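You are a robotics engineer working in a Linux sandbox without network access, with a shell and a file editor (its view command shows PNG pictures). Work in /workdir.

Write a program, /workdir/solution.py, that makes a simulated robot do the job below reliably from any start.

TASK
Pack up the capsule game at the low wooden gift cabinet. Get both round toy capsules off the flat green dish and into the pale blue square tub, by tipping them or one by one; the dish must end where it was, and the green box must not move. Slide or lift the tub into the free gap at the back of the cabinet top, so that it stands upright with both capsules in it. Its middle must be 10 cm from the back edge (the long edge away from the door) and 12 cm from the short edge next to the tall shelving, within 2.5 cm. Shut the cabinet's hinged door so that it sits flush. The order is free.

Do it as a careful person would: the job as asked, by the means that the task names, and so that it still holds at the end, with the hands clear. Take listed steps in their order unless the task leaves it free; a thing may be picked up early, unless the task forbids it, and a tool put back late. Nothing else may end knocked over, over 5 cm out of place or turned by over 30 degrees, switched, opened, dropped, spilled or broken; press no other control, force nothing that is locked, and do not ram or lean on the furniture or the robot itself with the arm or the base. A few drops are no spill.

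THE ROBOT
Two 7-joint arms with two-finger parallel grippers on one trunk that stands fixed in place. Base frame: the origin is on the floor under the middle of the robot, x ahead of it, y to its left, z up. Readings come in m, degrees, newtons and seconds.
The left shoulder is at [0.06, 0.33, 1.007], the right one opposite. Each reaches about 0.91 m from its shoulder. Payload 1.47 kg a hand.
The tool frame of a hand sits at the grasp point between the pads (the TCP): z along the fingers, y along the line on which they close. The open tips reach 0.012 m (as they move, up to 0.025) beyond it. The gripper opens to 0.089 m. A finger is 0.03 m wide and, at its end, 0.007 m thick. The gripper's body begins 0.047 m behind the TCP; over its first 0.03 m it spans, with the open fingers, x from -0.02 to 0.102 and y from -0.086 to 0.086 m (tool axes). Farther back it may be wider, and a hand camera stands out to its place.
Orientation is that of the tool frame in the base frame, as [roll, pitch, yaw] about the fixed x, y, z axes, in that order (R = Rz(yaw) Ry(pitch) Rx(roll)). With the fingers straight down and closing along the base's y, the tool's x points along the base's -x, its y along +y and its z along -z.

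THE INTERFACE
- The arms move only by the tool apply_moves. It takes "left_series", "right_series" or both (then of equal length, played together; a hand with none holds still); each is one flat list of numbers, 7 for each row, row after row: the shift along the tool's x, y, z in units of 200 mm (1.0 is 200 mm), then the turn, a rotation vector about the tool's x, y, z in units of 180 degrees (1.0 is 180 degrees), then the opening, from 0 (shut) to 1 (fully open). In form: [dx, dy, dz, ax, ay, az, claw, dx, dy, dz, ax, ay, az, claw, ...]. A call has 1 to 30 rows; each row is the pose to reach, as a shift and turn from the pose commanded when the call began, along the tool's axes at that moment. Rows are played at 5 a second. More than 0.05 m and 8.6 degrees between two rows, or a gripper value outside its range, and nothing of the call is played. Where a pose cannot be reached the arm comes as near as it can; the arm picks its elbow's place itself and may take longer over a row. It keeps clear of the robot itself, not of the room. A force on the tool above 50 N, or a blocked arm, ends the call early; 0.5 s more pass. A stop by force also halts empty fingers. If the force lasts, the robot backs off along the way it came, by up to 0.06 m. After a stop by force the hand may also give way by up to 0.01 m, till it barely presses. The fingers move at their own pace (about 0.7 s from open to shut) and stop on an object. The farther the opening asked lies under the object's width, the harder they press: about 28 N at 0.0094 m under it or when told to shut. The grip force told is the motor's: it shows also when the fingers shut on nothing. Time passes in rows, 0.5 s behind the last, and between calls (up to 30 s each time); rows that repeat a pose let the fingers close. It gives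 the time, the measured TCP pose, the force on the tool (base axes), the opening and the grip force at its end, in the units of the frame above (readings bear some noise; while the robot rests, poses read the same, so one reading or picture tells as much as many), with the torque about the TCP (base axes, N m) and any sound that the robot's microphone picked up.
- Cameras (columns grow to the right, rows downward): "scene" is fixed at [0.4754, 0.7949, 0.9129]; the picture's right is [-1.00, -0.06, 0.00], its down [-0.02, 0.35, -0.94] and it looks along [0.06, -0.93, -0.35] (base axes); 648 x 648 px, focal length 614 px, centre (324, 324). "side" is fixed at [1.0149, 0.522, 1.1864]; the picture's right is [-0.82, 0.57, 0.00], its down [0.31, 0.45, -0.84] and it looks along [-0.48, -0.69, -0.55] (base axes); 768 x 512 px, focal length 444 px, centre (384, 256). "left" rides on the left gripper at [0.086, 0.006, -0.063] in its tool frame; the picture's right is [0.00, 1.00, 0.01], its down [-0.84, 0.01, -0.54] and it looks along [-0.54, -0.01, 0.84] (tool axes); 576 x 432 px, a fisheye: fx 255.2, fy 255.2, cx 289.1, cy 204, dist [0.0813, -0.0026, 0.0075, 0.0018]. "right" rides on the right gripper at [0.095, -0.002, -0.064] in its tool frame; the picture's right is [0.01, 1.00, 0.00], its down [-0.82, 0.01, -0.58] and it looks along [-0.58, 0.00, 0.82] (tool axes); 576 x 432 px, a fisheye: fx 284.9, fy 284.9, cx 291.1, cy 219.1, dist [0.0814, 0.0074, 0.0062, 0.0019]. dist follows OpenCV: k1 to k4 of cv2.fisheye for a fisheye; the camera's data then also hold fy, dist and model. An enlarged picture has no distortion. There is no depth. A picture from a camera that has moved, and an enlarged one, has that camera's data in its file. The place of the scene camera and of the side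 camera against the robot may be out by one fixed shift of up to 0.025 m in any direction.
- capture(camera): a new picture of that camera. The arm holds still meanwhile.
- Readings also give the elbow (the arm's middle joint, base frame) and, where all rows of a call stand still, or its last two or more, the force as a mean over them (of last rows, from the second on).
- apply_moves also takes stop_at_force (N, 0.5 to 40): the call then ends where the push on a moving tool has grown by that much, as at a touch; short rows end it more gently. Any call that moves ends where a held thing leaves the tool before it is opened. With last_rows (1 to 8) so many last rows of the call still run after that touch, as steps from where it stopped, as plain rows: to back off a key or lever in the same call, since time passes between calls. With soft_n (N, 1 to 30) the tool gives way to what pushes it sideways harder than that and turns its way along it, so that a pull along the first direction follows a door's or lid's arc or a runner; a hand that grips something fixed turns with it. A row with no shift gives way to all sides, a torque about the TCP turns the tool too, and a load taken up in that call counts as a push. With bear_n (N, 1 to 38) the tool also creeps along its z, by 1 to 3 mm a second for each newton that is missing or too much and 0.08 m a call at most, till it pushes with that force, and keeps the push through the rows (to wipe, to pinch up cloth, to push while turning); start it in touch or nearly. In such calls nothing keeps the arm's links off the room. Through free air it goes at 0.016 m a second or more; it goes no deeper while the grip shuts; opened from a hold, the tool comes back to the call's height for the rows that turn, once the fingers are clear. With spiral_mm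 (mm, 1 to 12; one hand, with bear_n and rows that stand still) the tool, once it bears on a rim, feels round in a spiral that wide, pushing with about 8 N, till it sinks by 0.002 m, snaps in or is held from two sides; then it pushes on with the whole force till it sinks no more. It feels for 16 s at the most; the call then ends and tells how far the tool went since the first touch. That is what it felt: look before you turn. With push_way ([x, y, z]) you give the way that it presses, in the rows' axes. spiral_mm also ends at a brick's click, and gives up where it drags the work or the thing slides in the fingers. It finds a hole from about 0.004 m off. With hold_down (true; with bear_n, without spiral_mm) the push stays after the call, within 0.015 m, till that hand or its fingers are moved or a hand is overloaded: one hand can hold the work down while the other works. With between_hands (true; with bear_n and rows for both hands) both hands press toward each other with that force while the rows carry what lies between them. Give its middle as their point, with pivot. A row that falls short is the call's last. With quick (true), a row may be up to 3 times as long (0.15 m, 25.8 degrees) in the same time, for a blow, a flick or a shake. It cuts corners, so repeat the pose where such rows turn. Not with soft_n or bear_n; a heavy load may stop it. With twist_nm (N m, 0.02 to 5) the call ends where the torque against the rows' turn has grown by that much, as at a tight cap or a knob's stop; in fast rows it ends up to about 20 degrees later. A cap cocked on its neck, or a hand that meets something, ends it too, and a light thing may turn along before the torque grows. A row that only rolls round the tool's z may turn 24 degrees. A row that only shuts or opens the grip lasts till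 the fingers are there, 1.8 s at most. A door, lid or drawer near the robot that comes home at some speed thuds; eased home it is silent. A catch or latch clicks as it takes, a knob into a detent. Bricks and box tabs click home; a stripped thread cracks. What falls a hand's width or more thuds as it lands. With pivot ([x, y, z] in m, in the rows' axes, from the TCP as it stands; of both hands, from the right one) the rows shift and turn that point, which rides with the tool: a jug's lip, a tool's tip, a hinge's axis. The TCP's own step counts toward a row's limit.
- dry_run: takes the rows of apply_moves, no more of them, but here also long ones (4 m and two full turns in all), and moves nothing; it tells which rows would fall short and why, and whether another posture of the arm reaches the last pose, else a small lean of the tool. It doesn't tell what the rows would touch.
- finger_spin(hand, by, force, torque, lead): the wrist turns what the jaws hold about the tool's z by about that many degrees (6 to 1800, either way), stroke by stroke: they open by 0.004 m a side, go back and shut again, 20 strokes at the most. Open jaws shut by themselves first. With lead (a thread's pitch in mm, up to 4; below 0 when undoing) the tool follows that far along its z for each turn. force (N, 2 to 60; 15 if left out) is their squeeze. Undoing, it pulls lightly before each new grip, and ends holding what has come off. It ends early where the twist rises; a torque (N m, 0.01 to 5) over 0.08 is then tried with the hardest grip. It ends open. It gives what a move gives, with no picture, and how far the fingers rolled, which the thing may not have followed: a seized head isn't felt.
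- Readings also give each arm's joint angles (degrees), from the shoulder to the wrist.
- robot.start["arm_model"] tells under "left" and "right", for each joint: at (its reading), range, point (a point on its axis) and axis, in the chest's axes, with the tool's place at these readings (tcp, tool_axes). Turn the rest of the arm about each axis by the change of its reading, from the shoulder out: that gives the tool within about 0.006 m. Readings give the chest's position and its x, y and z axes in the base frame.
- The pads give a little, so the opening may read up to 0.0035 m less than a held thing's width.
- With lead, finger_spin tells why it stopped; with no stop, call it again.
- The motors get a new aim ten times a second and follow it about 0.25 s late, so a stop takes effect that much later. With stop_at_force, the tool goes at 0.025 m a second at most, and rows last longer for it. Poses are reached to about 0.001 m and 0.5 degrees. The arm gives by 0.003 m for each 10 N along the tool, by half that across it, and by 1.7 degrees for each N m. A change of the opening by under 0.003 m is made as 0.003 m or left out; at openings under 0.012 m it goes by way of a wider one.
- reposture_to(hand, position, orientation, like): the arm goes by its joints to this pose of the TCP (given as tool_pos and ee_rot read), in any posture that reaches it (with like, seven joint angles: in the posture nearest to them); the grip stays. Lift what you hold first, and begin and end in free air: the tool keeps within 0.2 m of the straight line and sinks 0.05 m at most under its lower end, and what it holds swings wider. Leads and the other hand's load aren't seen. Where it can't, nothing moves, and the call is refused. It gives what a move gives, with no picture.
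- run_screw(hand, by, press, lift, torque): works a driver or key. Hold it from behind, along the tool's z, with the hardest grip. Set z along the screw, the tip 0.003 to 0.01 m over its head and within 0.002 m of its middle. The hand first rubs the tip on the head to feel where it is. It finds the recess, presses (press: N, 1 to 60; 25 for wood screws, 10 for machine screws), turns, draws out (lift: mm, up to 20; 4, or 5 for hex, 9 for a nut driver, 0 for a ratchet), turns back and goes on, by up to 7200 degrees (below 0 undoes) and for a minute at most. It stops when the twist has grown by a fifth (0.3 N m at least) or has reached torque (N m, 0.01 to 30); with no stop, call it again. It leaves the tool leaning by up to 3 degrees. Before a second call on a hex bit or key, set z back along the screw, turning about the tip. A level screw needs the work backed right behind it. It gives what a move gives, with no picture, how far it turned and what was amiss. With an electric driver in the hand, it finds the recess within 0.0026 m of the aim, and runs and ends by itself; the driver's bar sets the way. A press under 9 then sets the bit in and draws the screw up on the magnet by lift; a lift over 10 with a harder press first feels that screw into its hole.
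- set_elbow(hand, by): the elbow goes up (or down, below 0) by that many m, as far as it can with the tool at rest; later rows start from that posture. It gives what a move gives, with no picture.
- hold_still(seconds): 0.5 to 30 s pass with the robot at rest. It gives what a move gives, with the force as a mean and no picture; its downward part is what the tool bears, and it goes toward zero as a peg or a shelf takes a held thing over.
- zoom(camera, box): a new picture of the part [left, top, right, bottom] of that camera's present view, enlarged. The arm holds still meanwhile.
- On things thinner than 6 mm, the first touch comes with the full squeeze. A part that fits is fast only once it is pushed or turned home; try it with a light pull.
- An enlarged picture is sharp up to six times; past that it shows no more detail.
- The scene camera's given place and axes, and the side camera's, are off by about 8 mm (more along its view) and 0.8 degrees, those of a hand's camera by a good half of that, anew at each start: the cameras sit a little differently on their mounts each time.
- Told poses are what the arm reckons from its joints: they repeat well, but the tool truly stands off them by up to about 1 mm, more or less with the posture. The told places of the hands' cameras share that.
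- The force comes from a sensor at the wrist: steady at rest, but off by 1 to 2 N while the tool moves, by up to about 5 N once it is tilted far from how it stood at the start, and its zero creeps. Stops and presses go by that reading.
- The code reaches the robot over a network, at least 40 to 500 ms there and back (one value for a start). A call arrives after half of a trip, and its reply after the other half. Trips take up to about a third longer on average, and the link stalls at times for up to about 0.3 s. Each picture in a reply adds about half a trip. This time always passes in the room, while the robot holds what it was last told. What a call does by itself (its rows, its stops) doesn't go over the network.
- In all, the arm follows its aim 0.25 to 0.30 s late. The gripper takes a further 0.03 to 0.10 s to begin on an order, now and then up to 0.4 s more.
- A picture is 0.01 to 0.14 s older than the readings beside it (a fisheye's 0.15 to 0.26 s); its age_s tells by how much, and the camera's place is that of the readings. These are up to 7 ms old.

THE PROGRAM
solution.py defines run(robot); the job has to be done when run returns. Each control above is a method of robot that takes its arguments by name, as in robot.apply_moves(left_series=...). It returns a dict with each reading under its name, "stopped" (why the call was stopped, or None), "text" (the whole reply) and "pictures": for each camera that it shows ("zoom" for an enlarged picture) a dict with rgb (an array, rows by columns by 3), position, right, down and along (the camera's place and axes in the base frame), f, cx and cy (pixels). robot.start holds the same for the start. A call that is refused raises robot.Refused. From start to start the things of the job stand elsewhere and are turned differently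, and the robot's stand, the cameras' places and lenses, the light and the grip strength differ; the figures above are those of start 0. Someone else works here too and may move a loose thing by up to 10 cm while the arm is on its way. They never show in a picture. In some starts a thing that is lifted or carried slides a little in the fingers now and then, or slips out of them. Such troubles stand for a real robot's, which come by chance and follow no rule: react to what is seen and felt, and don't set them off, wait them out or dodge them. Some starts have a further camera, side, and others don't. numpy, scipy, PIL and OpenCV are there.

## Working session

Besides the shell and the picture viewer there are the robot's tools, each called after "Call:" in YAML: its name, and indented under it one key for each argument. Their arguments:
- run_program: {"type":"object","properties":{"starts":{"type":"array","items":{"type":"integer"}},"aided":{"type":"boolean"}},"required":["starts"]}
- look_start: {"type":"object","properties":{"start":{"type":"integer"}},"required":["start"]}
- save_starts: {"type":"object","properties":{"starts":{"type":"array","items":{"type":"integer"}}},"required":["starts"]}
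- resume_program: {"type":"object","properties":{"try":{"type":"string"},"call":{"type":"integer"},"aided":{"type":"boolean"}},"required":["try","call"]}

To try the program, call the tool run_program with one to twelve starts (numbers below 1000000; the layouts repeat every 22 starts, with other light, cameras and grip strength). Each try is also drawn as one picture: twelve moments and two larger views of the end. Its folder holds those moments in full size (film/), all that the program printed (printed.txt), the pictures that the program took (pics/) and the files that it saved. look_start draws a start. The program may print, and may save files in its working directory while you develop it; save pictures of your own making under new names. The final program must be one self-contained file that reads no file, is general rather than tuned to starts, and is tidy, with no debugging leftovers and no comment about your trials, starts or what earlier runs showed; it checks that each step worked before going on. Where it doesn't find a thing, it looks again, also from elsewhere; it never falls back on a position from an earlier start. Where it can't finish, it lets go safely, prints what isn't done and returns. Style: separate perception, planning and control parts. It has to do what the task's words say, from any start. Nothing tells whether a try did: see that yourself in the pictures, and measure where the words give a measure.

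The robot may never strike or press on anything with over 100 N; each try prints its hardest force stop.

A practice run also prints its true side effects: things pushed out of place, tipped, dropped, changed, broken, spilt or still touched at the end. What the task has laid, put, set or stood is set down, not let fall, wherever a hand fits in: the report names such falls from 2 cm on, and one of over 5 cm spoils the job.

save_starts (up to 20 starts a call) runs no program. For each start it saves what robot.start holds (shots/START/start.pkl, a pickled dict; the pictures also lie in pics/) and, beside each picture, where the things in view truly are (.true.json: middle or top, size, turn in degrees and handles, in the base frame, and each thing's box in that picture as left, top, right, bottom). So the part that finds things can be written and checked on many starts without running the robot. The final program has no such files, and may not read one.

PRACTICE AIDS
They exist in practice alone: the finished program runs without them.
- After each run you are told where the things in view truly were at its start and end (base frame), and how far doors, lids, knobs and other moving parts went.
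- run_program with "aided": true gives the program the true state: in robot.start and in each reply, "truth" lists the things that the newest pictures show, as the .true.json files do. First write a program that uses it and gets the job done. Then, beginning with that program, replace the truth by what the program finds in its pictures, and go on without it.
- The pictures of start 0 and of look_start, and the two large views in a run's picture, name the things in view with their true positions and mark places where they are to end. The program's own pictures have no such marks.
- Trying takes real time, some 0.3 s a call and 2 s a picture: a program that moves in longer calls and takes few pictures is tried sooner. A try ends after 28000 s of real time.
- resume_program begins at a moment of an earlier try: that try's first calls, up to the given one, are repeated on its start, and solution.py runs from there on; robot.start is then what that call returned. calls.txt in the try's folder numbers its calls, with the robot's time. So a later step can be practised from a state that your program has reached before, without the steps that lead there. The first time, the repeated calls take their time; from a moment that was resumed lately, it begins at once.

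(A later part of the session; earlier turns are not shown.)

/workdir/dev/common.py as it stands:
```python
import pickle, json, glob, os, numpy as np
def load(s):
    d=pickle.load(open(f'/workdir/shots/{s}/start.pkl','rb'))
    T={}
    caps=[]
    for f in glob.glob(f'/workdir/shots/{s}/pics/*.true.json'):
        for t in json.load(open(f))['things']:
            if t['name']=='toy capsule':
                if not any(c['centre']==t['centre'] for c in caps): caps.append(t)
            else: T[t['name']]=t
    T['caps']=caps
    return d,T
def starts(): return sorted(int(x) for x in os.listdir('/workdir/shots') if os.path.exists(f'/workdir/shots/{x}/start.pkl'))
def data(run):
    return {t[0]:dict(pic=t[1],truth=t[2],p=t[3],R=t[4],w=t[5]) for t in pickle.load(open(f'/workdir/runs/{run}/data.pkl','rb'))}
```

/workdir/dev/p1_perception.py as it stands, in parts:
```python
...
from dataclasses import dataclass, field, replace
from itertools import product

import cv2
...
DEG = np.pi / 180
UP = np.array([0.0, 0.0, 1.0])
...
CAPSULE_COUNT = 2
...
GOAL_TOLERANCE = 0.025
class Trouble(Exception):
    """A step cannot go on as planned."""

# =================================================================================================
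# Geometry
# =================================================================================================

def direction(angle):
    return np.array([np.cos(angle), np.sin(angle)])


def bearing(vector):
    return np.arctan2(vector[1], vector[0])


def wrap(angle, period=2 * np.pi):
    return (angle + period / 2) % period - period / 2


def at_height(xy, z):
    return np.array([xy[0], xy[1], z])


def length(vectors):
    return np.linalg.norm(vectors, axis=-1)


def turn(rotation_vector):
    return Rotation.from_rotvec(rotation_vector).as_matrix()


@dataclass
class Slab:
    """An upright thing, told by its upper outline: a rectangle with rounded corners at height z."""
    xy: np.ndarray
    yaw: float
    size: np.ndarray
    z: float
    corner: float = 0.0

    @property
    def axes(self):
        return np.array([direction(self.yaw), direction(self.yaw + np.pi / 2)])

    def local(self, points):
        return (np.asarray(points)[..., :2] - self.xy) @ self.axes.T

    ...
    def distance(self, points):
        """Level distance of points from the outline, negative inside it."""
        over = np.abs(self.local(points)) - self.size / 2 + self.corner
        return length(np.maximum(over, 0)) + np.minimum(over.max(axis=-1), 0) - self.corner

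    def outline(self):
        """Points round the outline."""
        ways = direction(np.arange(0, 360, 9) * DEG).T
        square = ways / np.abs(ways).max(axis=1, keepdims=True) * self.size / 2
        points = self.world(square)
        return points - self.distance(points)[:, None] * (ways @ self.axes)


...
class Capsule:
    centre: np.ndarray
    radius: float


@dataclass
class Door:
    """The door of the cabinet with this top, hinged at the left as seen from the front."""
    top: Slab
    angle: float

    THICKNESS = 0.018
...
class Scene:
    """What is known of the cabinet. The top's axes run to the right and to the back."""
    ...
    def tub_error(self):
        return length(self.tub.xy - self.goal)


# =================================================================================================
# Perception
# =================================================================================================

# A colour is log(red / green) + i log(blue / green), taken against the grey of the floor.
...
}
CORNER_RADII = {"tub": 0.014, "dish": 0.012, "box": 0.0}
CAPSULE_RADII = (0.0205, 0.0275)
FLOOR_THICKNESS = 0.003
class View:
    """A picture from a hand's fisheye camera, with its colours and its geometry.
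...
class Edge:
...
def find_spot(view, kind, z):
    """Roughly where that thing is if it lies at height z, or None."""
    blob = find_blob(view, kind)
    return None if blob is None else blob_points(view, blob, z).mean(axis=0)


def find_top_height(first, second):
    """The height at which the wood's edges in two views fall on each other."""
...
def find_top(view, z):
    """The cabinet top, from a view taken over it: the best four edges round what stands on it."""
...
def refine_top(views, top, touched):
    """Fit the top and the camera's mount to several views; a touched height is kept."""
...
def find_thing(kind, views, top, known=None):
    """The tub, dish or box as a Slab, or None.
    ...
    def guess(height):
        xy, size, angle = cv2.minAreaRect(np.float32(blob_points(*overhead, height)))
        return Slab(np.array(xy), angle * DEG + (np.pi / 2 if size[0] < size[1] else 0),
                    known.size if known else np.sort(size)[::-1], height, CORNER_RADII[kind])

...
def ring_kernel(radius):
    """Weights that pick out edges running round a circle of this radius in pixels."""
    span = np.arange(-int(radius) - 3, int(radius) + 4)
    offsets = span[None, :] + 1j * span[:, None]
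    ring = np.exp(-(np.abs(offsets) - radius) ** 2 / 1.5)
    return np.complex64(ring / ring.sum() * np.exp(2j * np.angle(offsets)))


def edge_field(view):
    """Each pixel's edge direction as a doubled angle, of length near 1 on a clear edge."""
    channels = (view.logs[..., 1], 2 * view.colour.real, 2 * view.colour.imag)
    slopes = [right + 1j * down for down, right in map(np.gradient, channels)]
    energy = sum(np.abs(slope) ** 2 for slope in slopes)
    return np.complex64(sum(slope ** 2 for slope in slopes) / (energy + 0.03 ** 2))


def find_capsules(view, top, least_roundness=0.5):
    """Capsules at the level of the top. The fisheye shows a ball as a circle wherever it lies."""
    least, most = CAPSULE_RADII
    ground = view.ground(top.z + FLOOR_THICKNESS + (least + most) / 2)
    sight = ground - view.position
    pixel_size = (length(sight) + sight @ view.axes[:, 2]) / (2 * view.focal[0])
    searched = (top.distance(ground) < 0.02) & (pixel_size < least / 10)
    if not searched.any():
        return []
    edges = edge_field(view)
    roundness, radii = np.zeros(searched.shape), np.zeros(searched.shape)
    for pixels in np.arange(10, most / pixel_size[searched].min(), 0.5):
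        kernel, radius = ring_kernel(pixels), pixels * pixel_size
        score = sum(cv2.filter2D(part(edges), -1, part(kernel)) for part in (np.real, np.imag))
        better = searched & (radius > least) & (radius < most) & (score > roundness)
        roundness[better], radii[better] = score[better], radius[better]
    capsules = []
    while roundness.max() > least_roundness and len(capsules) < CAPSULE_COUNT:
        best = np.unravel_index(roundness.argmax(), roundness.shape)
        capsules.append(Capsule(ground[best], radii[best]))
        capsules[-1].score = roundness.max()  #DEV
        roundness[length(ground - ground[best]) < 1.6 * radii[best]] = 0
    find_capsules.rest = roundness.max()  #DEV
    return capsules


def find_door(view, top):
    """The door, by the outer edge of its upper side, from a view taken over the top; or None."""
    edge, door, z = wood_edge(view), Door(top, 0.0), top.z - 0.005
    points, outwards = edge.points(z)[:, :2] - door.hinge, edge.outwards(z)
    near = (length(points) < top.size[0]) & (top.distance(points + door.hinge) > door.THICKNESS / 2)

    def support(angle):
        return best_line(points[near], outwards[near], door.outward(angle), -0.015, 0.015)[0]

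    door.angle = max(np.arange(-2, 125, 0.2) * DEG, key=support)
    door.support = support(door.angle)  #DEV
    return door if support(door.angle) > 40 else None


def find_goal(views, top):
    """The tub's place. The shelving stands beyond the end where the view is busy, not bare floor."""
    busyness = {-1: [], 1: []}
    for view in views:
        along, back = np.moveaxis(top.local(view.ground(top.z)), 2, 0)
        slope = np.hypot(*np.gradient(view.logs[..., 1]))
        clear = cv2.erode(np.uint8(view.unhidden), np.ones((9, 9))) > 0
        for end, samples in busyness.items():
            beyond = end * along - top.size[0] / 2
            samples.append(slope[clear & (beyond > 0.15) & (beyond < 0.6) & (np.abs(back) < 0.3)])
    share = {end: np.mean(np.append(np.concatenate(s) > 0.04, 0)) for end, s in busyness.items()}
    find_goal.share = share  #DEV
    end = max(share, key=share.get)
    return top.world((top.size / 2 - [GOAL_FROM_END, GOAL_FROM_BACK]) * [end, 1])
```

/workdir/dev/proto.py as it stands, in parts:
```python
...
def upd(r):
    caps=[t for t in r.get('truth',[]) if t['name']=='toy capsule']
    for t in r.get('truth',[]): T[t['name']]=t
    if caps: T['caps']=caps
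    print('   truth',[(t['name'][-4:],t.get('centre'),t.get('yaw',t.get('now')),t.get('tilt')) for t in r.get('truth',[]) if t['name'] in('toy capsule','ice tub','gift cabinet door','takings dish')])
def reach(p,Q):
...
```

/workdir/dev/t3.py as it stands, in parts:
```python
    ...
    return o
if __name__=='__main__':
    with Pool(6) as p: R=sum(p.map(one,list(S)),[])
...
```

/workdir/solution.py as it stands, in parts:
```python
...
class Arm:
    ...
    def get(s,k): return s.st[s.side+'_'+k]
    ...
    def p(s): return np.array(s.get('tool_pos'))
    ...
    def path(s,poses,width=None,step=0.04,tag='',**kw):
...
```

```bash
cd /workdir/dev && python3 - <<'E'
s=open('p1_perception.py').read()
def rep(a,b):
    global s
    assert s.count(a)==1,a
    s=s.replace(a,b)
rep('''from itertools import product
''','''from functools import cached_property, lru_cache
from itertools import product
''')
rep('''@dataclass
class Slab:
    """An upright thing, told by its upper outline: a rectangle with rounded corners at height z."""
    xy: np.ndarray
    yaw: float
    size: np.ndarray
    z: float
    corner: float = 0.0
''','''@dataclass(frozen=True)
class Pose:
    """A hand's pose. With no lean and no roll its fingers point straight down.

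    heading is the level way of the tool's x, where the camera sits. lean swings the fingers that
    way, and roll swings them to the left of it.
    """
    position: np.ndarray
    heading: float
    lean: float = 0.0
    roll: float = 0.0

    FLIP = np.diag([1.0, -1.0, -1.0])

    @classmethod
    def from_axes(cls, position, axes):
        heading, roll, pitch = Rotation.from_matrix(axes @ cls.FLIP).as_euler("ZXY")
        return cls(position, heading, -pitch, roll)

    @cached_property
    def axes(self):
        turned = Rotation.from_euler("ZXY", [self.heading, self.roll, -self.lean])
        return turned.as_matrix() @ self.FLIP

    @property
    def angles(self):
        return np.array([self.heading, self.lean, self.roll])

    @property
    def z(self):
        return self.position[2]

    def world(self, local):
        return self.position + np.asarray(local) @ self.axes.T

    def shifted(self, shift):
        return replace(self, position=self.position + shift)

    def raised(self, rise):
        return self.shifted(rise * UP)

    def above(self, z):
        return self.raised(max(z - self.z, 0))

    def placing(self, local):
        """The pose that brings this point of the tool to where the TCP is."""
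        return self.shifted(-self.axes @ local)

    def steps_to(self, other, shift, angle):
        """Evenly spaced poses up to the other one, at most this shift and angle apart."""
        way, swing = other.position - self.position, other.angles - self.angles
        count = int(np.ceil(max(length(way) / shift, length(swing) / angle, 1)))
        return [Pose(self.position + share * way, *(self.angles + share * swing))
                for share in np.arange(1, count + 1) / count]


@dataclass
class Slab:
    """An upright thing, told by its upper outline: a rectangle with rounded corners at height z."""
    xy: np.ndarray
    yaw: float
    size: np.ndarray
    z: float
    corner: float = 0.0
    wall: float = np.inf
''')
rep('''    def outline(self):
''','''    def gap(self, points):
        """How far points stay clear of the thing, which is hollow inside its wall."""
        level = self.distance(points)
        return np.maximum(np.maximum(level, -level - self.wall), points[..., 2] - self.z)

    def outline(self):
''')
rep('''    centre: np.ndarray
    radius: float
''','''    centre: np.ndarray
    radius: float
    roundness: float

    def gap(self, points):
        return length(points - self.centre) - self.radius

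    def outline(self):
        return self.centre[:2] + self.radius * direction(np.arange(0, 360, 30) * DEG).T
''')
rep('''        return length(self.tub.xy - self.goal)
''','''        return length(self.tub.xy - self.goal)

    def solids(self, but):
        """Everything that a hand may run into, but for one thing."""
        things = [self.top, self.tub, self.dish, self.box, *self.capsules]
        return [thing for thing in things if thing is not but]
''')
rep('''CORNER_RADII = {"tub": 0.014, "dish": 0.012, "box": 0.0}
''','''CORNERS_AND_WALLS = {"tub": (0.014, 0.006), "dish": (0.012, 0.008), "box": (0.0, np.inf)}
''')
rep('''height, CORNER_RADII[kind])''','''height, *CORNERS_AND_WALLS[kind])''')
a=s.index('def find_capsules'); b=s.index('def find_door')
s=s[:a]+'''def oddness(view, pixel, radius):
    """How far the colours in a circle of the picture are from all those around it."""
    rows, columns = np.indices(view.colour.shape)
    offsets = (columns - pixel[1] + 1j * (rows - pixel[0])) / radius
    ring = (np.abs(offsets) > 1.2) & (np.abs(offsets) < 1.45)
    sectors = np.angle(offsets[ring]) // (30 * DEG)
    around = [view.colour[ring][sectors == sector].mean() for sector in np.unique(sectors)]
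    return np.abs(view.colour[np.abs(offsets) < 0.85][:, None] - around).min(axis=1).mean()


def find_capsules(view, scene):
    """Capsules at the level of the top. The fisheye shows a ball as a circle wherever it lies."""
    least, most = CAPSULE_RADII
    ground = view.ground(scene.top.z + FLOOR_THICKNESS + (least + most) / 2)
    sight = ground - view.position
    pixel_size = (length(sight) + sight @ view.axes[:, 2]) / (2 * view.focal[0])
    searched = (scene.top.distance(ground) < 0.02) & (pixel_size < least / 10)
    if not searched.any():
        return []
    edges = edge_field(view)
    roundness, radii = np.zeros(searched.shape), np.zeros(searched.shape)
    for pixels in np.arange(10, most / pixel_size[searched].min(), 0.5):
        kernel, radius = ring_kernel(pixels), pixels * pixel_size
        score = sum(cv2.filter2D(part(edges), -1, part(kernel)) for part in (np.real, np.imag))
        better = searched & (radius > least) & (radius < most) & (score > roundness)
        roundness[better], radii[better] = score[better], radius[better]
    capsules = []
    while roundness.max() > 0.56:
        best = np.unravel_index(roundness.argmax(), roundness.shape)
        hidden = scene.box.gap(np.linspace(ground[best], view.position, 60)).min() < 0.005
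        if not hidden and oddness(view, best, radii[best] / pixel_size[best]) > 0.07:
            capsules.append(Capsule(ground[best], radii[best], roundness[best]))
        roundness[length(ground - ground[best]) < 1.6 * radii[best]] = 0
    return capsules


def distinct(sightings):
    """The clearest sighting of each capsule."""
    capsules = []
    for seen in sorted(sightings, key=lambda capsule: -capsule.roundness):
        if all(capsule.gap(seen.centre) > 0.5 * seen.radius for capsule in capsules):
            capsules.append(seen)
    return capsules[:CAPSULE_COUNT]


'''+s[b:]
s=s.replace('''    door.support = support(door.angle)  #DEV\n''','''    LOG("door", door.angle / DEG, support(door.angle))  #DEV\n''').replace('''    find_goal.share = share  #DEV\n''','''    LOG("share", share[-1], share[1])  #DEV\n''')
s+='''

def found(thing, name):
    if thing is None:
        raise Trouble(f"the {name} was not found")
    return thing


def find_scene(views, top):
    """The top with the tub, the dish and the box that stand on it."""
    things = {kind: found(find_thing(kind, views, top), kind) for kind in ("tub", "dish", "box")}
    for kind, thing in things.items():
        if top.distance(thing.xy) > 0 or not -0.01 < thing.z - top.z < 0.2:
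            raise Trouble(f"what looks like the {kind} does not stand on the cabinet")
    return Scene(top, goal=find_goal(views, top), **things)
'''
open('src.py','w').write(s+'''

# =================================================================================================
# Planning
# =================================================================================================

# The robot.
SHOULDERS = {"left": np.array([0.06, 0.33, 1.007]), "right": np.array([0.06, -0.33, 1.007])}
RESTS = {"left": Pose(np.array([0.45, 0.4, 0.95]), 0), "right": Pose(np.array([0.5, -0.33, 1.0]), 0)}
REST_POSTURE = [0, 0, 0, 120, 0, 70, 0]
WRIST_BEHIND = 0.247
WRIST_ASIDE = 0.076
WRIST_REACH = 0.632
MOST_TWIST = 115 * DEG
CAMERA_IN_TOOL = np.array([0.09, 0.0, -0.063])
CAMERA_DOWN_LEAN = 32 * DEG
FULL_OPENING = 0.089

# How things are handled.
LEANS = np.arange(0, 49, 3) * DEG
HOVER = 0.06
TUB_OPENING = 0.04
TUB_WALL_SLOPE = 7 * DEG
CAPSULE_RADIUS = np.mean(CAPSULE_RADII)
CAPSULE_OPENING = 2 * CAPSULE_RADIUS + 0.017
CAPSULE_SQUEEZE = 2 * CAPSULE_RADIUS - 0.009
DOOR_HANDOVER_Y = -0.06


def outward(point, side="right"):
    return bearing(point[:2] - SHOULDERS[side][:2])


def twist(pose, side="right"):
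    return abs(pose.heading - outward(pose.position, side))


def reachable(pose, side="right"):
    fingers = pose.axes[:, 2]
    wrist = pose.position - WRIST_BEHIND * fingers - SHOULDERS[side]
    along = wrist @ fingers
    stretch = np.hypot(along, length(wrist - along * fingers) - WRIST_ASIDE)
    return stretch < WRIST_REACH and twist(pose, side) < MOST_TWIST


def least_lean(point, heading, local):
    """The most upright pose of the right hand that brings this tool point there, or None."""
    poses = (Pose(point, wrap(heading), lean).placing(local) for lean in LEANS)
    return next(filter(reachable, poses), None)


def tip_reach(opening):
    """How far the fingertips reach beyond the TCP."""
    return np.interp(opening, [0, 0.048, 0.07, FULL_OPENING], [0.0253, 0.024, 0.0195, 0.012])


@lru_cache
def hand_points(opening):
    """Points on the outside of the fingers, the gripper's body and its camera, in tool axes."""
    fingers = [(x, side * (opening / 2 + face * np.interp(up, [0, 0.04, 0.06], [0.007, 0.014, 0.035])),
                tip_reach(opening) - up)
               for x, side, face, up in product(np.linspace(-0.015, 0.015, 5), (-1, 1), (0, 0.5, 1),
                                                np.arange(0, 0.07, 0.006))]
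    across = np.linspace(-0.086, 0.086, 13)
    body = product(np.linspace(-0.02, 0.102, 9), across, [-0.047])
    back = product(np.linspace(-0.04, 0.125, 9), across, [-0.08, -0.11])
    return np.array([*fingers, *body, *back])


def clearance(poses, opening, solids):
    points = np.vstack([pose.world(hand_points(opening)) for pose in poses])
    return min(solid.gap(points).min() for solid in solids)


def safe_height(scene):
    return max(scene.box.z, scene.tub.z) + 0.06


def look_pose(xy, z, heading, lean=CAMERA_DOWN_LEAN):
    """The pose with the camera at that place, drawn in toward the shoulder as far as needed."""
    pose = Pose(at_height(xy, z), heading, lean).placing(CAMERA_IN_TOOL)
    inward = -at_height(direction(outward(pose.position)), 0)
    return next(filter(reachable, (pose.shifted(d * inward) for d in np.arange(0, 0.3, 0.01))), pose)


def plan_lookouts(heading):
    """Two high views, side by side, of the floor in that direction."""
    middle = SHOULDERS["right"][:2] + 0.6 * direction(heading)
    return [look_pose(middle + aside * direction(heading + np.pi / 2), 1.15, heading)
            for aside in (0.1, -0.1)]


def look_over(top, local, height, twisted=0.0, lean=CAMERA_DOWN_LEAN):
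    """A view from above that place of the top, heading toward its back unless twisted."""
    return look_pose(top.world(local), top.z + height, wrap(top.yaw + np.pi / 2 + twisted), lean)


def plan_survey(top):
    half = top.size[0] / 2
    return [look_over(top, (-0.4 * half, -0.1), 0.38),
            look_over(top, (0.15 * half, -0.06), 0.32, 90 * DEG, 25 * DEG),
            look_over(top, (0.6 * half, -0.1), 0.3)]


def plan_overhead(top, xy):
    """A view that shows this spot from above, clear of the fingers."""
    return look_over(top, top.local(xy) - [0, 0.03], 0.29)


def search_spots(top):
    return [top.world(top.size * share) for share in product((0.33, 0, -0.33), (-0.25, 0.25))]


def plan_touch(scene):
    """A pose with the shut fingertips on a free part of the top."""
    top = scene.top
    spots = [top.world(top.size * share)
             for share in product(np.linspace(-0.4, 0.4, 17), np.linspace(-0.35, 0.35, 9))]
    poses = [least_lean(at_height(xy, top.z), outward(xy), tip_reach(0) * UP) for xy in spots]

    def merit(pose):
        return min(clearance([pose.raised(-0.02)], 0, scene.solids(top)), 0.04) - 0.03 * pose.lean

    return found(max(filter(None, poses), key=merit, default=None), "free part of the top")


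def plan_tub_ways(scene):
    """Ways for the tub to its goal that touch nothing, each as (cost, [stopover, end])."""
    top, tub = scene.top, scene.tub
    end = replace(tub, xy=scene.goal, yaw=tub.yaw + wrap(top.yaw - tub.yaw, np.pi / 2))
    others = np.vstack([thing.outline() for thing in (scene.dish, scene.box, *scene.loose)])
    least_gap = min(tub.distance(others).min() - 0.002, 0)
    ways = []
    for shift, yaw in product(product(np.arange(-3, 7) * 0.025, repeat=2), (tub.yaw, end.yaw)):
        stopover = replace(tub, xy=tub.xy + shift @ top.axes, yaw=yaw)
        cost = 0.0 if top.distance(stopover.xy) < -0.04 else np.inf
        for a, b in ((tub, stopover), (stopover, end)):
            places = zip(np.linspace(a.xy, b.xy, 15), np.linspace(a.yaw, b.yaw, 15))
            gaps = np.array([replace(a, xy=xy, yaw=w).distance(others).min() for xy, w in places])
            travel = length(b.xy - a.xy) + 0.07 * abs(b.yaw - a.yaw)
            cost += travel * (1 + np.mean((np.maximum(0.03 - gaps, 0) / 0.01) ** 2))
            cost += 0.0 if gaps.min() > least_gap else np.inf
        ways.append((cost, [stopover, end]))
    return sorted((way for way in ways if way[0] < np.inf), key=lambda way: way[0])


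def plan_tub_pinches(tub):
    """Pinches of the tub's rim, each as (cost, pose, tilt).

    A tilt rolls the hand farther than the wall slopes, which gains reach and tips the tub a little.
    """
    for wall, side, tilt in product(range(4), (-1, 1), (0, 15 * DEG)):
        normal = tub.yaw + wall * np.pi / 2
        heading = wrap(normal + side * np.pi / 2)
        middle = tub.xy + (tub.size[wall % 2] / 2 - 0.003) * direction(normal)
        for back, lean in product((0, 0.025), LEANS[::2]):
            pose = Pose(at_height(middle - back * direction(heading), tub.z - 0.003), heading, lean,
                        side * (TUB_WALL_SLOPE + tilt))
            yield 0.15 * lean + 0.05 * twist(pose) + 4 * back + 2 * tilt, pose, side * tilt


def plan_tub_slide(scene):
    """The pinch of the tub's rim, followed by the hand's poses that slide the tub to its goal."""
    tub, solids = scene.tub, scene.solids(scene.tub)

    def carried(pinch, tilt, place):
        return Pose(at_height(place.world(tub.local(pinch.position)), pinch.z),
                    pinch.heading + place.yaw - tub.yaw, pinch.lean, pinch.roll - tilt)

    pinches = [(cost, pose, tilt) for cost, pose, tilt in plan_tub_pinches(tub)
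               if reachable(pose) and clearance([pose, pose.raised(HOVER)], TUB_OPENING, solids) > 0.004]
    pairs = sorted(product(pinches, plan_tub_ways(scene)), key=lambda pair: pair[0][0] + pair[1][0])
    for (_, pinch, tilt), (_, places) in pairs:
        stopover, end = (carried(pinch, tilt, place) for place in places)
        if reachable(stopover) and reachable(end):
            swept = pinch.steps_to(stopover, 0.02, 0.1) + stopover.steps_to(end, 0.02, 0.1)
            if clearance(swept, 0, [scene.box, *scene.loose]) > 0.004:
                return pinch, stopover, end
    raise Trouble("there is no clear way for the tub within reach")


def plan_pick(scene, capsule):
    """The hand's pose round a capsule: deep where the fingers have room, else over the dish's rim."""
    solids = scene.solids(capsule)
    over_rim = [solid for solid in solids if solid is not scene.dish]
    for depth, obstacles, least_room in ((0.012, solids, 0.004), (0.006, over_rim, -0.002)):
        held = (tip_reach(2 * CAPSULE_RADIUS) - depth) * UP
        options = []
        for heading in scene.dish.yaw + np.arange(0, 360, 10) * DEG:
            if pose := least_lean(capsule.centre, heading, held):
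                room = min(clearance([pose, pose.raised(0.03)], CAPSULE_OPENING, obstacles),
                           clearance([pose], 2 * CAPSULE_RADIUS, obstacles))
                if room > least_room:
                    options.append((min(room, 0.008) - 0.01 * pose.lean - 0.001 * twist(pose), pose))
        if options:
            return max(options, key=lambda option: option[0])[1]
    raise Trouble("the fingers cannot get round a capsule")


def plan_place(scene, held):
    """The pose that sets a capsule, held at this tool point, on a free part of the tub's floor.

    The hand only fits midway between two walls, so the places lie on the tub's middle lines.
    """
    tub, z = scene.tub, scene.top.z + FLOOR_THICKNESS + CAPSULE_RADIUS
    aside = tub.size.min() / 2 - (tub.z - z) * np.tan(TUB_WALL_SLOPE) - CAPSULE_RADIUS - 0.009
    poses = [least_lean(at_height(tub.xy + end * aside * direction(heading), z), heading, held)
             for heading, end in product(tub.yaw + np.arange(4) * np.pi / 2, (-1, 1))]

    def merit(pose):
        centre = pose.world(held)
        room = min([0.002] + [other.gap(centre) - CAPSULE_RADIUS for other in scene.packed])
        fit = min(0.002, clearance([pose], 2 * CAPSULE_RADIUS, [tub]))
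        effort = pose.lean + twist(pose) / 2 + length(centre - SHOULDERS["right"])
        return room + fit - 0.005 * effort

    poses = [p for p in poses if p and clearance([p], CAPSULE_OPENING, [scene.box]) > 0.004]
    return found(max(poses, key=merit, default=None), "way into the tub")


def plan_carry(scene, start, place, held):
    """Where to carry a capsule: low over the tub, with the camera looking into it."""
    near_side = scene.tub.xy - 0.025 * direction(place.heading)
    low = replace(place, position=at_height(near_side, scene.tub.z + CAPSULE_RADIUS + 0.02))
    low = low.placing(held)
    swept = start.above(low.z).steps_to(low, 0.02, 0.1)
    clear = clearance(swept, CAPSULE_OPENING, [scene.box]) > 0.01
    return low if clear else low.above(safe_height(scene))


def plan_door_looks(top, angle):
    """Views that together show the door at any angle, the best for this angle first."""
    third = top.size[0] / 3
    looks = {95 * DEG: look_over(top, (-third / 2, -0.1), 0.38, 35 * DEG),
             50 * DEG: look_over(top, (third / 2, -0.12), 0.38, lean=20 * DEG),
             0.0: look_over(top, (third / 2, -0.11), 0.32)}
    return [looks[best] for best in sorted(looks, key=lambda best: abs(best - angle))]


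def plan_door_push(door):
    """The hand whose side the door is on, and its poses: outside the door, along its arc, off it.

    The left hand takes the door across the robot's middle, the right one takes it nearly home.
    """
    radius = door.top.size[0] - 0.11

    def point(angle, gap):
        xy = door.hinge + radius * door.along(angle) + gap * door.outward(angle)
        return at_height(xy, door.top.z - 0.015)

    angles = np.arange(door.angle, 0, -DEG)
    handover = next((a for a in angles if point(a, 0)[1] < DOOR_HANDOVER_Y), 0.0)
    side = "left" if door.angle - handover > 6 * DEG else "right"
    last = max(handover, 10 * DEG) if side == "left" else min(door.angle, 10 * DEG)

    def pose(angle, gap):
        if side == "left":
            return Pose(point(angle, gap), 0.0)
        lean = np.interp(angle, [0, 50 * DEG], [20 * DEG, 0])
        return Pose(point(angle, gap), wrap(door.top.yaw + np.pi / 2), lean)

    arc = [pose(angle, 0.015) for angle in np.linspace(door.angle, last, 10)]
    home = pose(0.0, 0.0) if side == "right" else None
    return side, pose(door.angle, 0.065), arc, home, pose(last, 0.05)


# =================================================================================================
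# Control
# =================================================================================================

class Hand:
    """One arm with its gripper."""

    ROWS_PER_CALL = 30
    ROW_TURN = 7 * DEG

    def __init__(self, robot, side):
        self.robot, self.side, self.reply = robot, side, robot.start
        self.opening = FULL_OPENING
        self.clicks = 0

    def reading(self, name):
        return np.asarray(self.reply[f"{self.side}_{name}"], float)

    @property
    def pose(self):
        axes = Rotation.from_euler("xyz", self.reading("ee_rot"), degrees=True).as_matrix()
        return Pose.from_axes(self.reading("tool_pos"), axes)

    @property
    def width(self):
        return float(self.reading("gripper_width"))

    def unfold(self):
        """Go to the rest pose in a posture that leaves the wrist free to turn both ways."""
        self.reply = self.robot.reposture_to(hand=self.side, position=RESTS[self.side].position.tolist(),
                                             orientation=[180, 0, 0], like=REST_POSTURE)

    def play(self, poses, **options):
        """Play the poses as rows; tells why that was stopped, or None."""
        for first in range(0, len(poses), self.ROWS_PER_CALL):
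            now = self.pose
            rows = [[*(pose.position - now.position) @ now.axes / 0.2,
                     *Rotation.from_matrix(now.axes.T @ pose.axes).as_rotvec() / np.pi,
                     min(self.opening / FULL_OPENING, 1.0)]
                    for pose in poses[first:first + self.ROWS_PER_CALL]]
            series = {f"{self.side}_series": np.ravel(rows).tolist()}
            self.reply = self.robot.apply_moves(**series, **options)
            self.clicks += "click" in self.reply["text"]
            LOGMOVE(self, poses[min(first + 29, len(poses) - 1)], len(rows), options)  #DEV
            if self.reply["stopped"]:
                break
        return self.reply["stopped"]

    def move(self, *poses, step=0.04, settle=0):
        """Go through these poses, then stand still for `settle` rows."""
        rows = [self.pose]
        for pose in poses:
            rows += rows[-1].steps_to(pose, step, self.ROW_TURN)
        if stopped := self.play(rows[1:] + rows[-1:] * settle):
            raise Trouble(f"the {self.side} arm was stopped: {stopped}")
        if length(self.pose.position - rows[-1].position) > 0.01:
            raise Trouble(f"the {self.side} arm fell short")

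    def travel(self, pose, height, step=0.04):
        """Go to the pose by way of that height at least, and come to rest there."""
        self.move(self.pose.above(height), pose.above(height), pose, step=step, settle=3)

    def feel(self, pose, force, step=0.004):
        """Go slowly toward the pose till something pushes back; tells whether it did."""
        return bool(self.play(self.pose.steps_to(pose, step, self.ROW_TURN), stop_at_force=force))

    def grip(self, opening):
        self.opening = opening
        self.play([self.pose])

    def withdraw(self, height):
        """Loosen the fingers a little and rise straight to that height."""
        if self.pose.z < height:
            self.grip(self.width + 0.009)
            self.move(self.pose.raised(0.03), step=0.01)
            self.move(self.pose.above(height))


# =================================================================================================
# The job
# =================================================================================================

class Job:
    ROUNDS = 3
    TRIES = 7

    def __init__(self, robot):
        self.robot = robot
        self.setbacks = (Trouble, robot.Refused)
        self.hands = {side: Hand(robot, side) for side in SHOULDERS}
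        self.hand = self.hands["right"]
        self.grey, self.mount = None, np.zeros(6)
        self.scene, self.door, self.height = None, None, 0.0
        self.inspected, self.door_latched, self.door_forces = False, False, [10, 25, 38]
        self.parts = {
            "the tub does not stand at its place": (self.tub_is_placed, self.slide_tub),
            "the capsules are not both in the tub": (self.capsules_are_packed, self.pack_capsule),
            "the door is not shut": (self.door_is_shut, self.push_door),
        }
        self.done = dict.fromkeys(self.parts, False)

    def work(self):
        """Go over the parts of the job till a whole round finds nothing left to do."""
        self.unfold()
        self.survey()
        for _ in range(self.ROUNDS):
            if all([self.pursue(part) for part in self.parts]):
                return

    def pursue(self, part):
        """Check and act in turn till this part holds; tells whether it held at once."""
        check, act = self.parts[part]
        for attempt in range(self.TRIES + 1):
            try:
                self.done[part] = False
                self.done[part] = check()
                if self.done[part] or attempt == self.TRIES:
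                    break
                self.inspected = False
                act()
            except self.setbacks as setback:
                print(f"Setback: {setback}.")
                LOG("SETBACK", str(setback))  #DEV
                self.let_go()
        return attempt == 0

    def let_go(self):
        for hand in self.hands.values():
            hand.withdraw(self.height)

    def finish(self):
        self.let_go()
        self.hand.travel(RESTS["right"], self.height)

    def unfold(self):
        """Either arm may be in the other's way, so a refused one waits its turn."""
        for order in (("left", "right"), ("right", "left")):
            try:
                for side in order:
                    self.hands[side].unfold()
                return
            except self.robot.Refused as refusal:
                print(f"Setback: {refusal}")
        raise Trouble("the arms cannot unfold")

    # Looking

    def picture(self):
        view = View(self.robot.capture(camera="right")["pictures"]["right"], self.grey, self.mount)
        self.grey = view.grey
        return view

    def look(self, pose):
        self.hand.opening = FULL_OPENING
        self.hand.travel(pose, self.height)
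        return self.picture()

    def survey(self):
        for heading in np.array([0, -25, 20, -45]) * DEG:
            try:
                return self.survey_from(heading)
            except self.setbacks as setback:
                print(f"Setback: {setback}.")
                self.let_go()
        raise Trouble("the cabinet could not be surveyed")

    def survey_from(self, heading):
        """Find the cabinet from afar, measure it from above and feel for the height of its top."""
        self.grey, self.mount = None, np.zeros(6)
        views = [self.look(pose) for pose in plan_lookouts(heading)]
        z = found(find_top_height(*views), "cabinet")
        spots = (find_spot(view, kind, z + 0.04) for kind in ("tub", "dish") for view in views)
        spot = found(next((spot for spot in spots if spot is not None), None), "tub")
        views.append(self.look(look_pose(spot, z + 0.4, outward(spot))))
        top = found(find_top(views[-1], z), "cabinet top")
        LOGSLAB("top", top)  #DEV
        views += [self.look(pose) for pose in plan_survey(top)]
        top, _ = refine_top(views, top, touched=False)
        LOGSLAB("top", top)  #DEV
        rough = find_scene(views, top)
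        self.height = safe_height(rough)
        z = self.touch(plan_touch(rough))
        top, self.mount = refine_top(views, replace(top, z=z), touched=True)
        self.scene, self.door = find_scene(views, top), Door(top, 90 * DEG)
        self.height = safe_height(self.scene)
        LOG("mount", self.mount * 1e3); LOGSCENE(self.scene)  #DEV

    def touch(self, pose):
        """The height at which the fingertips meet a surface near that pose."""
        self.hand.opening = 0.0
        self.hand.travel(pose.raised(0.05), self.height)
        if not self.hand.feel(pose.raised(-0.04), force=4, step=0.003):
            raise Trouble("the cabinet top was not felt")
        z = self.hand.pose.world(hand_points(0))[:, 2].min()
        self.hand.move(self.hand.pose.above(self.height))
        return z

    def locate(self, kind):
        """Place the tub or the dish anew from straight above; gives that view."""
        top, known = self.scene.top, getattr(self.scene, kind)
        for spot in [known.xy, *search_spots(top)]:
            for _ in range(2):
                view = self.look(plan_overhead(top, spot))
                thing = find_thing(kind, [view], top, known)
                if thing is None or top.distance(thing.xy) > 0:
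                    break
                if length(thing.xy - spot) < 0.04:
                    setattr(self.scene, kind, thing)
                    return view
                spot = thing.xy
        raise Trouble(f"the {kind} was not found")

    def inspect(self):
        """The scene as it is now. A missing capsule is searched for all over the top."""
        scene = self.scene
        if not self.inspected:
            views = [self.locate("tub"), self.locate("dish")]
            seen = [capsule for view in views for capsule in find_capsules(view, scene)]
            for spot in search_spots(scene.top):
                if len(distinct(seen)) < CAPSULE_COUNT:
                    seen += find_capsules(self.look(plan_overhead(scene.top, spot)), scene)
            scene.capsules, self.inspected = distinct(seen), True
            LOGSCENE(scene, seen)  #DEV
        return scene

    def tub_has_stayed(self):
        """A close look, from where the hand is, at whether the tub still stands as last seen."""
        tub = find_thing("tub", [self.picture()], self.scene.top, self.scene.tub)
        LOGSLAB("tub", tub)  #DEV
        return tub is not None and length(tub.xy - self.scene.tub.xy) < 0.018

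    # The tub

    def tub_is_placed(self):
        return self.inspect().tub_error < GOAL_TOLERANCE / 2

    def slide_tub(self):
        hand = self.hand
        pinch, *way = plan_tub_slide(self.scene)
        hand.opening = TUB_OPENING
        hand.travel(pinch.raised(HOVER), self.height)
        if not self.tub_has_stayed():
            raise Trouble("the tub is no longer where it was")
        if hand.feel(pinch, force=4):
            raise Trouble("the fingers met something on their way to the tub's wall")
        hand.grip(0.0)
        if not 0.001 < hand.width < 0.012:
            raise Trouble("the fingers missed the tub's wall")
        self.tub_has_stayed()  #DEV
        hand.move(*way, step=0.012)
        self.scene.tub = replace(self.scene.tub, xy=self.scene.goal)
        hand.grip(0.03)
        hand.move(hand.pose.above(self.height))

    # The capsules

    def capsules_are_packed(self):
        return len(self.inspect().packed) == CAPSULE_COUNT

    def pack_capsule(self):
        scene = self.scene
        capsule = min(scene.loose, key=lambda c: scene.dish.distance(c.centre), default=None)
        pick, held = self.pick(found(capsule, "other capsule"))
        try:
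            self.set_in_tub(held)
        except self.setbacks:
            if self.holds_capsule():
                self.hand.travel(pick.raised(0.02), self.height, step=0.02)
                self.hand.feel(pick, force=3)
            raise
        self.hand.withdraw(self.height)

    def holds_capsule(self):
        return self.hand.width > CAPSULE_SQUEEZE + 0.002

    def pick(self, capsule):
        """Grip a capsule; gives the hand's pose and the capsule's place in its tool axes."""
        hand, scene = self.hand, self.scene
        pose = plan_pick(scene, capsule)
        held = (capsule.centre - pose.position) @ pose.axes
        plan_place(scene, held)
        hand.travel(pose.raised(HOVER), self.height)
        seen = find_capsules(self.picture(), scene)
        LOGCAPS(seen)  #DEV
        shift = min((close.centre - capsule.centre for close in seen), key=length, default=None)
        if shift is None or length(shift) > 0.012:
            raise Trouble("the capsule is no longer where it was")
        pose = pose.shifted(shift / 2)
        hand.grip(CAPSULE_OPENING)
        hand.move(pose.raised(0.045))
        if hand.feel(pose, force=4) and hand.pose.z > pose.z + 0.003:
            raise Trouble("the fingers met something on their way round the capsule")
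        hand.grip(CAPSULE_SQUEEZE)
        if not self.holds_capsule():
            raise Trouble("the fingers missed the capsule")
        return pose, held

    def set_in_tub(self, held):
        """Lower the held capsule onto the tub's floor, following the tub if that is moved."""
        hand, scene = self.hand, self.scene
        for _ in range(3):
            place = plan_place(scene, held)
            over = plan_carry(scene, hand.pose, place, held)
            hand.travel(over, over.z, step=0.025)
            if not self.holds_capsule():
                raise Trouble("the capsule slipped out")
            if self.tub_has_stayed() and self.lower(place):
                return
            self.locate("tub")
        raise Trouble("the capsule could not be set down in the tub")

    def lower(self, place):
        """Feel down to the place, rolling aside a capsule that lies in the way."""
        hand = self.hand
        hand.move(place.above(hand.pose.z))
        inward = at_height(direction(bearing(self.scene.tub.xy - place.position[:2])), 0)
        for _ in range(3):
            hand.feel(place.raised(-0.003), force=3, step=0.003)
            short = hand.pose.z - place.z
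            LOG("short", short)  #DEV
            if short < 0.015 or short > 2 * CAPSULE_RADIUS:
                break
            eased = place.raised(short + 0.002)
            hand.move(eased, eased.shifted(0.022 * inward), eased, step=0.004)
        return short < 0.015

    # The door

    def door_is_shut(self):
        top = self.scene.top
        doors = (find_door(self.look(pose), top) for pose in plan_door_looks(top, self.door.angle))
        self.door = found(next(filter(None, doors), None), "door")
        return self.door.angle < 1.5 * DEG and (self.door_latched or not self.door_forces)

    def push_door(self):
        side, outside, arc, home, away = plan_door_push(self.door)
        hand = self.hands[side]
        if hand is not self.hand:
            self.hand.travel(RESTS["right"], self.height)
        hand.opening, clicks = 0.0, hand.clicks
        hand.travel(outside.raised(0.06), self.height)
        if hand.feel(outside, force=6):
            raise Trouble("the fingers met something beside the door")
        hand.move(*arc, step=0.02)
        if home:
            hand.feel(home, force=self.door_forces.pop(0) if self.door_forces else 38)
            self.door_latched = hand.clicks > clicks
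        hand.move(away, away.above(self.height))
        if hand is not self.hand:
            hand.travel(RESTS[side], self.height)


def run(robot):
    job = Job(robot)
    for step in (job.work, job.finish):
        try:
            step()
        except job.setbacks as setback:
            print(f"Stopped: {setback}.")
    undone = [part for part, done in job.done.items() if not done]
    print(f"Not done: {'; '.join(undone)}." if undone else "Done.")
''')
E
cat > devtail.py <<'E'


# ---- development logging ----
import time as _time, pickle as _pickle, traceback as _tb
np.set_printoptions(precision=3, suppress=True, linewidth=200)
_L, _T, _P = [], {}, []
_N = {"top": "gift cabinet top", "tub": "ice tub", "dish": "takings dish", "box": "matcha wafers box"}
def _f(x):
    return str(np.round(x, 4)) if isinstance(x, (float, np.floating, np.ndarray)) else str(x)
def LOG(*a): _L.append(" ".join(map(_f, a)))
def LOGMOVE(h, goal, n, options):
    r = h.reply; p = h.pose
    LOG(" ", r["t"], h.side[0], n, p.position, np.round(p.angles / DEG), "miss", np.round((p.position - goal.position) * 1e3, 1), "F", h.reading("force"), "w", h.width, r[h.side + "_grasp_force"],
        "q", np.round(h.reading("joint angles")), options or "", (r["stopped"] or "")[:120], *[l for l in r["text"].split("\n") if "heard" in l])
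def LOGSLAB(kind, s):
    t = _T.get(_N[kind])
    if s is None: return LOG("SEE", kind, "NONE")
    e = ""
    if t:
        c = t.get("centre", t.get("top")); z = t["foot_top_z"][1] if "foot_top_z" in t else c[2]
        sz = np.array(t["size"][:2]) + (0.04 if kind == "top" else 0)
        e = "ERR " + str(np.round(np.r_[(s.xy - c[:2]) * 1e3, wrap(s.yaw - t["yaw"] * DEG, np.pi / 2) / DEG, (s.size - sz) * 1e3, (s.z - z) * 1e3], 1))
    LOG("SEE", kind, s.xy, round(s.yaw / DEG, 1), s.size, s.z, e)
def LOGCAPS(cs):
    for c in cs:
        e = ""
        if "caps" in _T: e = "ERR " + str(np.round(min((c.centre - t["centre"] for t in _T["caps"]), key=length) * 1e3, 1))
        LOG("SEE cap", c.centre, c.radius, round(c.roundness, 2), e)
def LOGSCENE(s, seen=None):
    for k in (("top", "tub", "dish", "box") if seen is None else ("tub", "dish")): LOGSLAB(k, getattr(s, k))
    LOGCAPS(seen or []); LOG("goal", s.goal, "off", s.tub_error)
class _Spy:
    def __init__(s, robot): s._r = robot; s.n = 0
    def __getattr__(s, k): return getattr(s._r, k)
    def capture(s, **kw):
        r = s._r.capture(**kw); tr = r.get("truth") or []
        for t in tr: _T[t["name"]] = t
        caps = [t for t in tr if t["name"] == "toy capsule"]
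        if caps: _T["caps"] = caps
        LOG("PIC", len(_P), *[t["now"] for t in tr if "now" in t], "cpu %.0f" % _time.process_time()); _P.append((r["pictures"][kw["camera"]], tr))
        return r
_run = run
def run(robot):
    try: _run(_Spy(robot))
    except Exception: LOG(_tb.format_exc()); raise
    finally:
        open("log.txt", "w").write("\n".join(_L) + "\n"); _pickle.dump(_P, open("data.pkl", "wb"))
E
cat > build.sh <<'E'
#!/bin/bash
cd /workdir/dev
cat src.py devtail.py > devsol.py
if [ "$1" = final ]; then grep -v '#DEV' src.py > ../solution.py; else cp devsol.py ../solution.py; fi
python3 -c "import sys; sys.dont_write_bytecode=True; sys.path.insert(0,'/workdir'); import solution"; wc -l ../solution.py
E
chmod +x build.sh; ./build.sh; python3 --version
```

```text
1274 ../solution.py
Python 3.13.15
```

```bash
cd /workdir/dev && cat > ed.py <<'E'
s=open('/workdir/dev/src.py').read()
def rep(a,b):
    global s
    assert s.count(a)==1,(s.count(a),a)
    s=s.replace(a,b)
def between(a,b,new):
    global s
    i=s.index(a); j=s.index(b,i+1); s=s[:i]+new+s[j:]
def save(): open('/workdir/dev/src.py','w').write(s)
E
python3 - <<'E'
from ed import *
rep('''        self.hand.opening = FULL_OPENING
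        self.hand.travel(pose, self.height)
''','''        self.hand.travel(pose, self.height)
''')
rep('''        """Loosen the fingers a little and rise straight to that height."""
        if self.pose.z < height:
            self.grip(self.width + 0.009)
            self.move(self.pose.raised(0.03), step=0.01)
            self.move(self.pose.above(height))
''','''        """Loosen the fingers a little, draw them back and rise; they open with the next move."""
        if self.pose.z < height - 0.005:
            self.grip(self.width + 0.01)
            self.move(self.pose.placing(0.03 * UP), step=0.01)
            self.move(self.pose.above(height))
        self.opening = FULL_OPENING
''')
rep('''                LOG("SETBACK", str(setback))  #DEV
                self.let_go()
''','''                LOG("SETBACK", str(setback))  #DEV
            self.let_go()
''')
rep('''        self.hand.move(self.hand.pose.above(self.height))
        return z
''','''        self.hand.withdraw(self.height)
        return z
''')
rep('''        hand.grip(0.03)
        hand.move(hand.pose.above(self.height))
''','''        hand.grip(TUB_OPENING / 2)
''')
rep('''            raise
        self.hand.withdraw(self.height)
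''','''            raise
''')
save()
E
./build.sh; cat > tp.py <<'E'
from common import *
from devsol import *
import time
def scene_of(s):
    d,T=load(s)
    def sl(n,k):
        t=T[n]; return Slab(np.array(t['centre'][:2]),t['yaw']*DEG,np.array(t['size'][:2]),t['foot_top_z'][1],*CORNERS_AND_WALLS[k])
    t=T['gift cabinet top']; top=Slab(np.array(t['top'][:2]),t['yaw']*DEG,np.array([.6,.32]),t['top'][2])
    sc=Scene(top,sl('ice tub','tub'),sl('takings dish','dish'),sl('matcha wafers box','box'),top.world([.18,.06]),[Capsule(at_height(c['centre'],top.z+.027),.024,1) for c in T['caps']])
    return sc,Door(top,T['gift cabinet door']['now']*DEG)
def A(p,top): return '%4.0f/%2.0f/%2.0f'%(wrap(p.heading-top.yaw-np.pi/2)/DEG,p.lean/DEG,p.roll/DEG)
if __name__=='__main__':
  for s in starts():
    try: sc,door=scene_of(s)
    except KeyError as e: print(s,e); continue
    top=sc.top; t0=time.time(); o=[]
    p=plan_touch(sc); o.append('touch %s %.0f'%(top.local(p.position).round(2),p.lean/DEG))
    w=plan_tub_slide(sc); o.append('tub %s %s %s'%(A(w[0],top),sc.tub.local(w[0].position).round(2),top.local(w[1].position).round(2)))
    sc.tub=replace(sc.tub,xy=sc.goal,yaw=top.yaw)
    while sc.loose:
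        c=min(sc.loose,key=lambda c:sc.dish.distance(c.centre)); p=plan_pick(sc,c); held=(c.centre-p.position)@p.axes; q=plan_place(sc,held); c.centre=q.world(held)
        o.append('pick %s %.0f pl %s %s'%(A(p,top)[:7],held[2]*1e3,A(q,top)[:7],(sc.tub.local(c.centre)*100).round().astype(int)))
    side,out,arc,home,away=plan_door_push(door); o.append(side[0]+str(int(all(reachable(x,side) for x in [out,*arc,away]))))
    print(s,' | '.join(o),'%.1fs'%(time.time()-t0))
E
python3 tp.py
```

```text
1272 ../solution.py
0 'matcha wafers box'
1 'matcha wafers box'
2 'takings dish'
3 'matcha wafers box'
4 'matcha wafers box'
5 'matcha wafers box'
7 'matcha wafers box'
8 touch [0.21 0.08] 0 | tub    0/ 0/ 7 [0.   0.06] [0.12 0.06] | pick   90/ 0 12 pl    0/ 0 [ 0 -3] | pick   30/ 0 18 pl    0/ 0 [0 3] | l1 0.4s
9 'matcha wafers box'
10 'matcha wafers box'
11 'takings dish'
12 'matcha wafers box'
13 'matcha wafers box'
14 'matcha wafers box'
15 'matcha wafers box'
16 'matcha wafers box'
17 'takings dish'
18 'matcha wafers box'
19 'takings dish'
20 'matcha wafers box'
21 'matcha wafers box'
22 'takings dish'
23 'matcha wafers box'
24 'matcha wafers box'
25 'matcha wafers box'
26 'matcha wafers box'
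27 'takings dish'
29 'matcha wafers box'
30 'matcha wafers box'
31 'matcha wafers box'
32 touch [0.21 0.08] 0 | tub   -0/ 0/ 7 [0.   0.06] [0.13 0.05] | pick   90/ 0 12 pl    0/ 0 [ 0 -3] | pick   30/ 0 18 pl    0/ 3 [0 3] | l1 0.4s
33 'matcha wafers box'
34 'matcha wafers box'
35 'takings dish'
36 'matcha wafers box'
37 'matcha wafers box'
38 'matcha wafers box'
39 'matcha wafers box'
```

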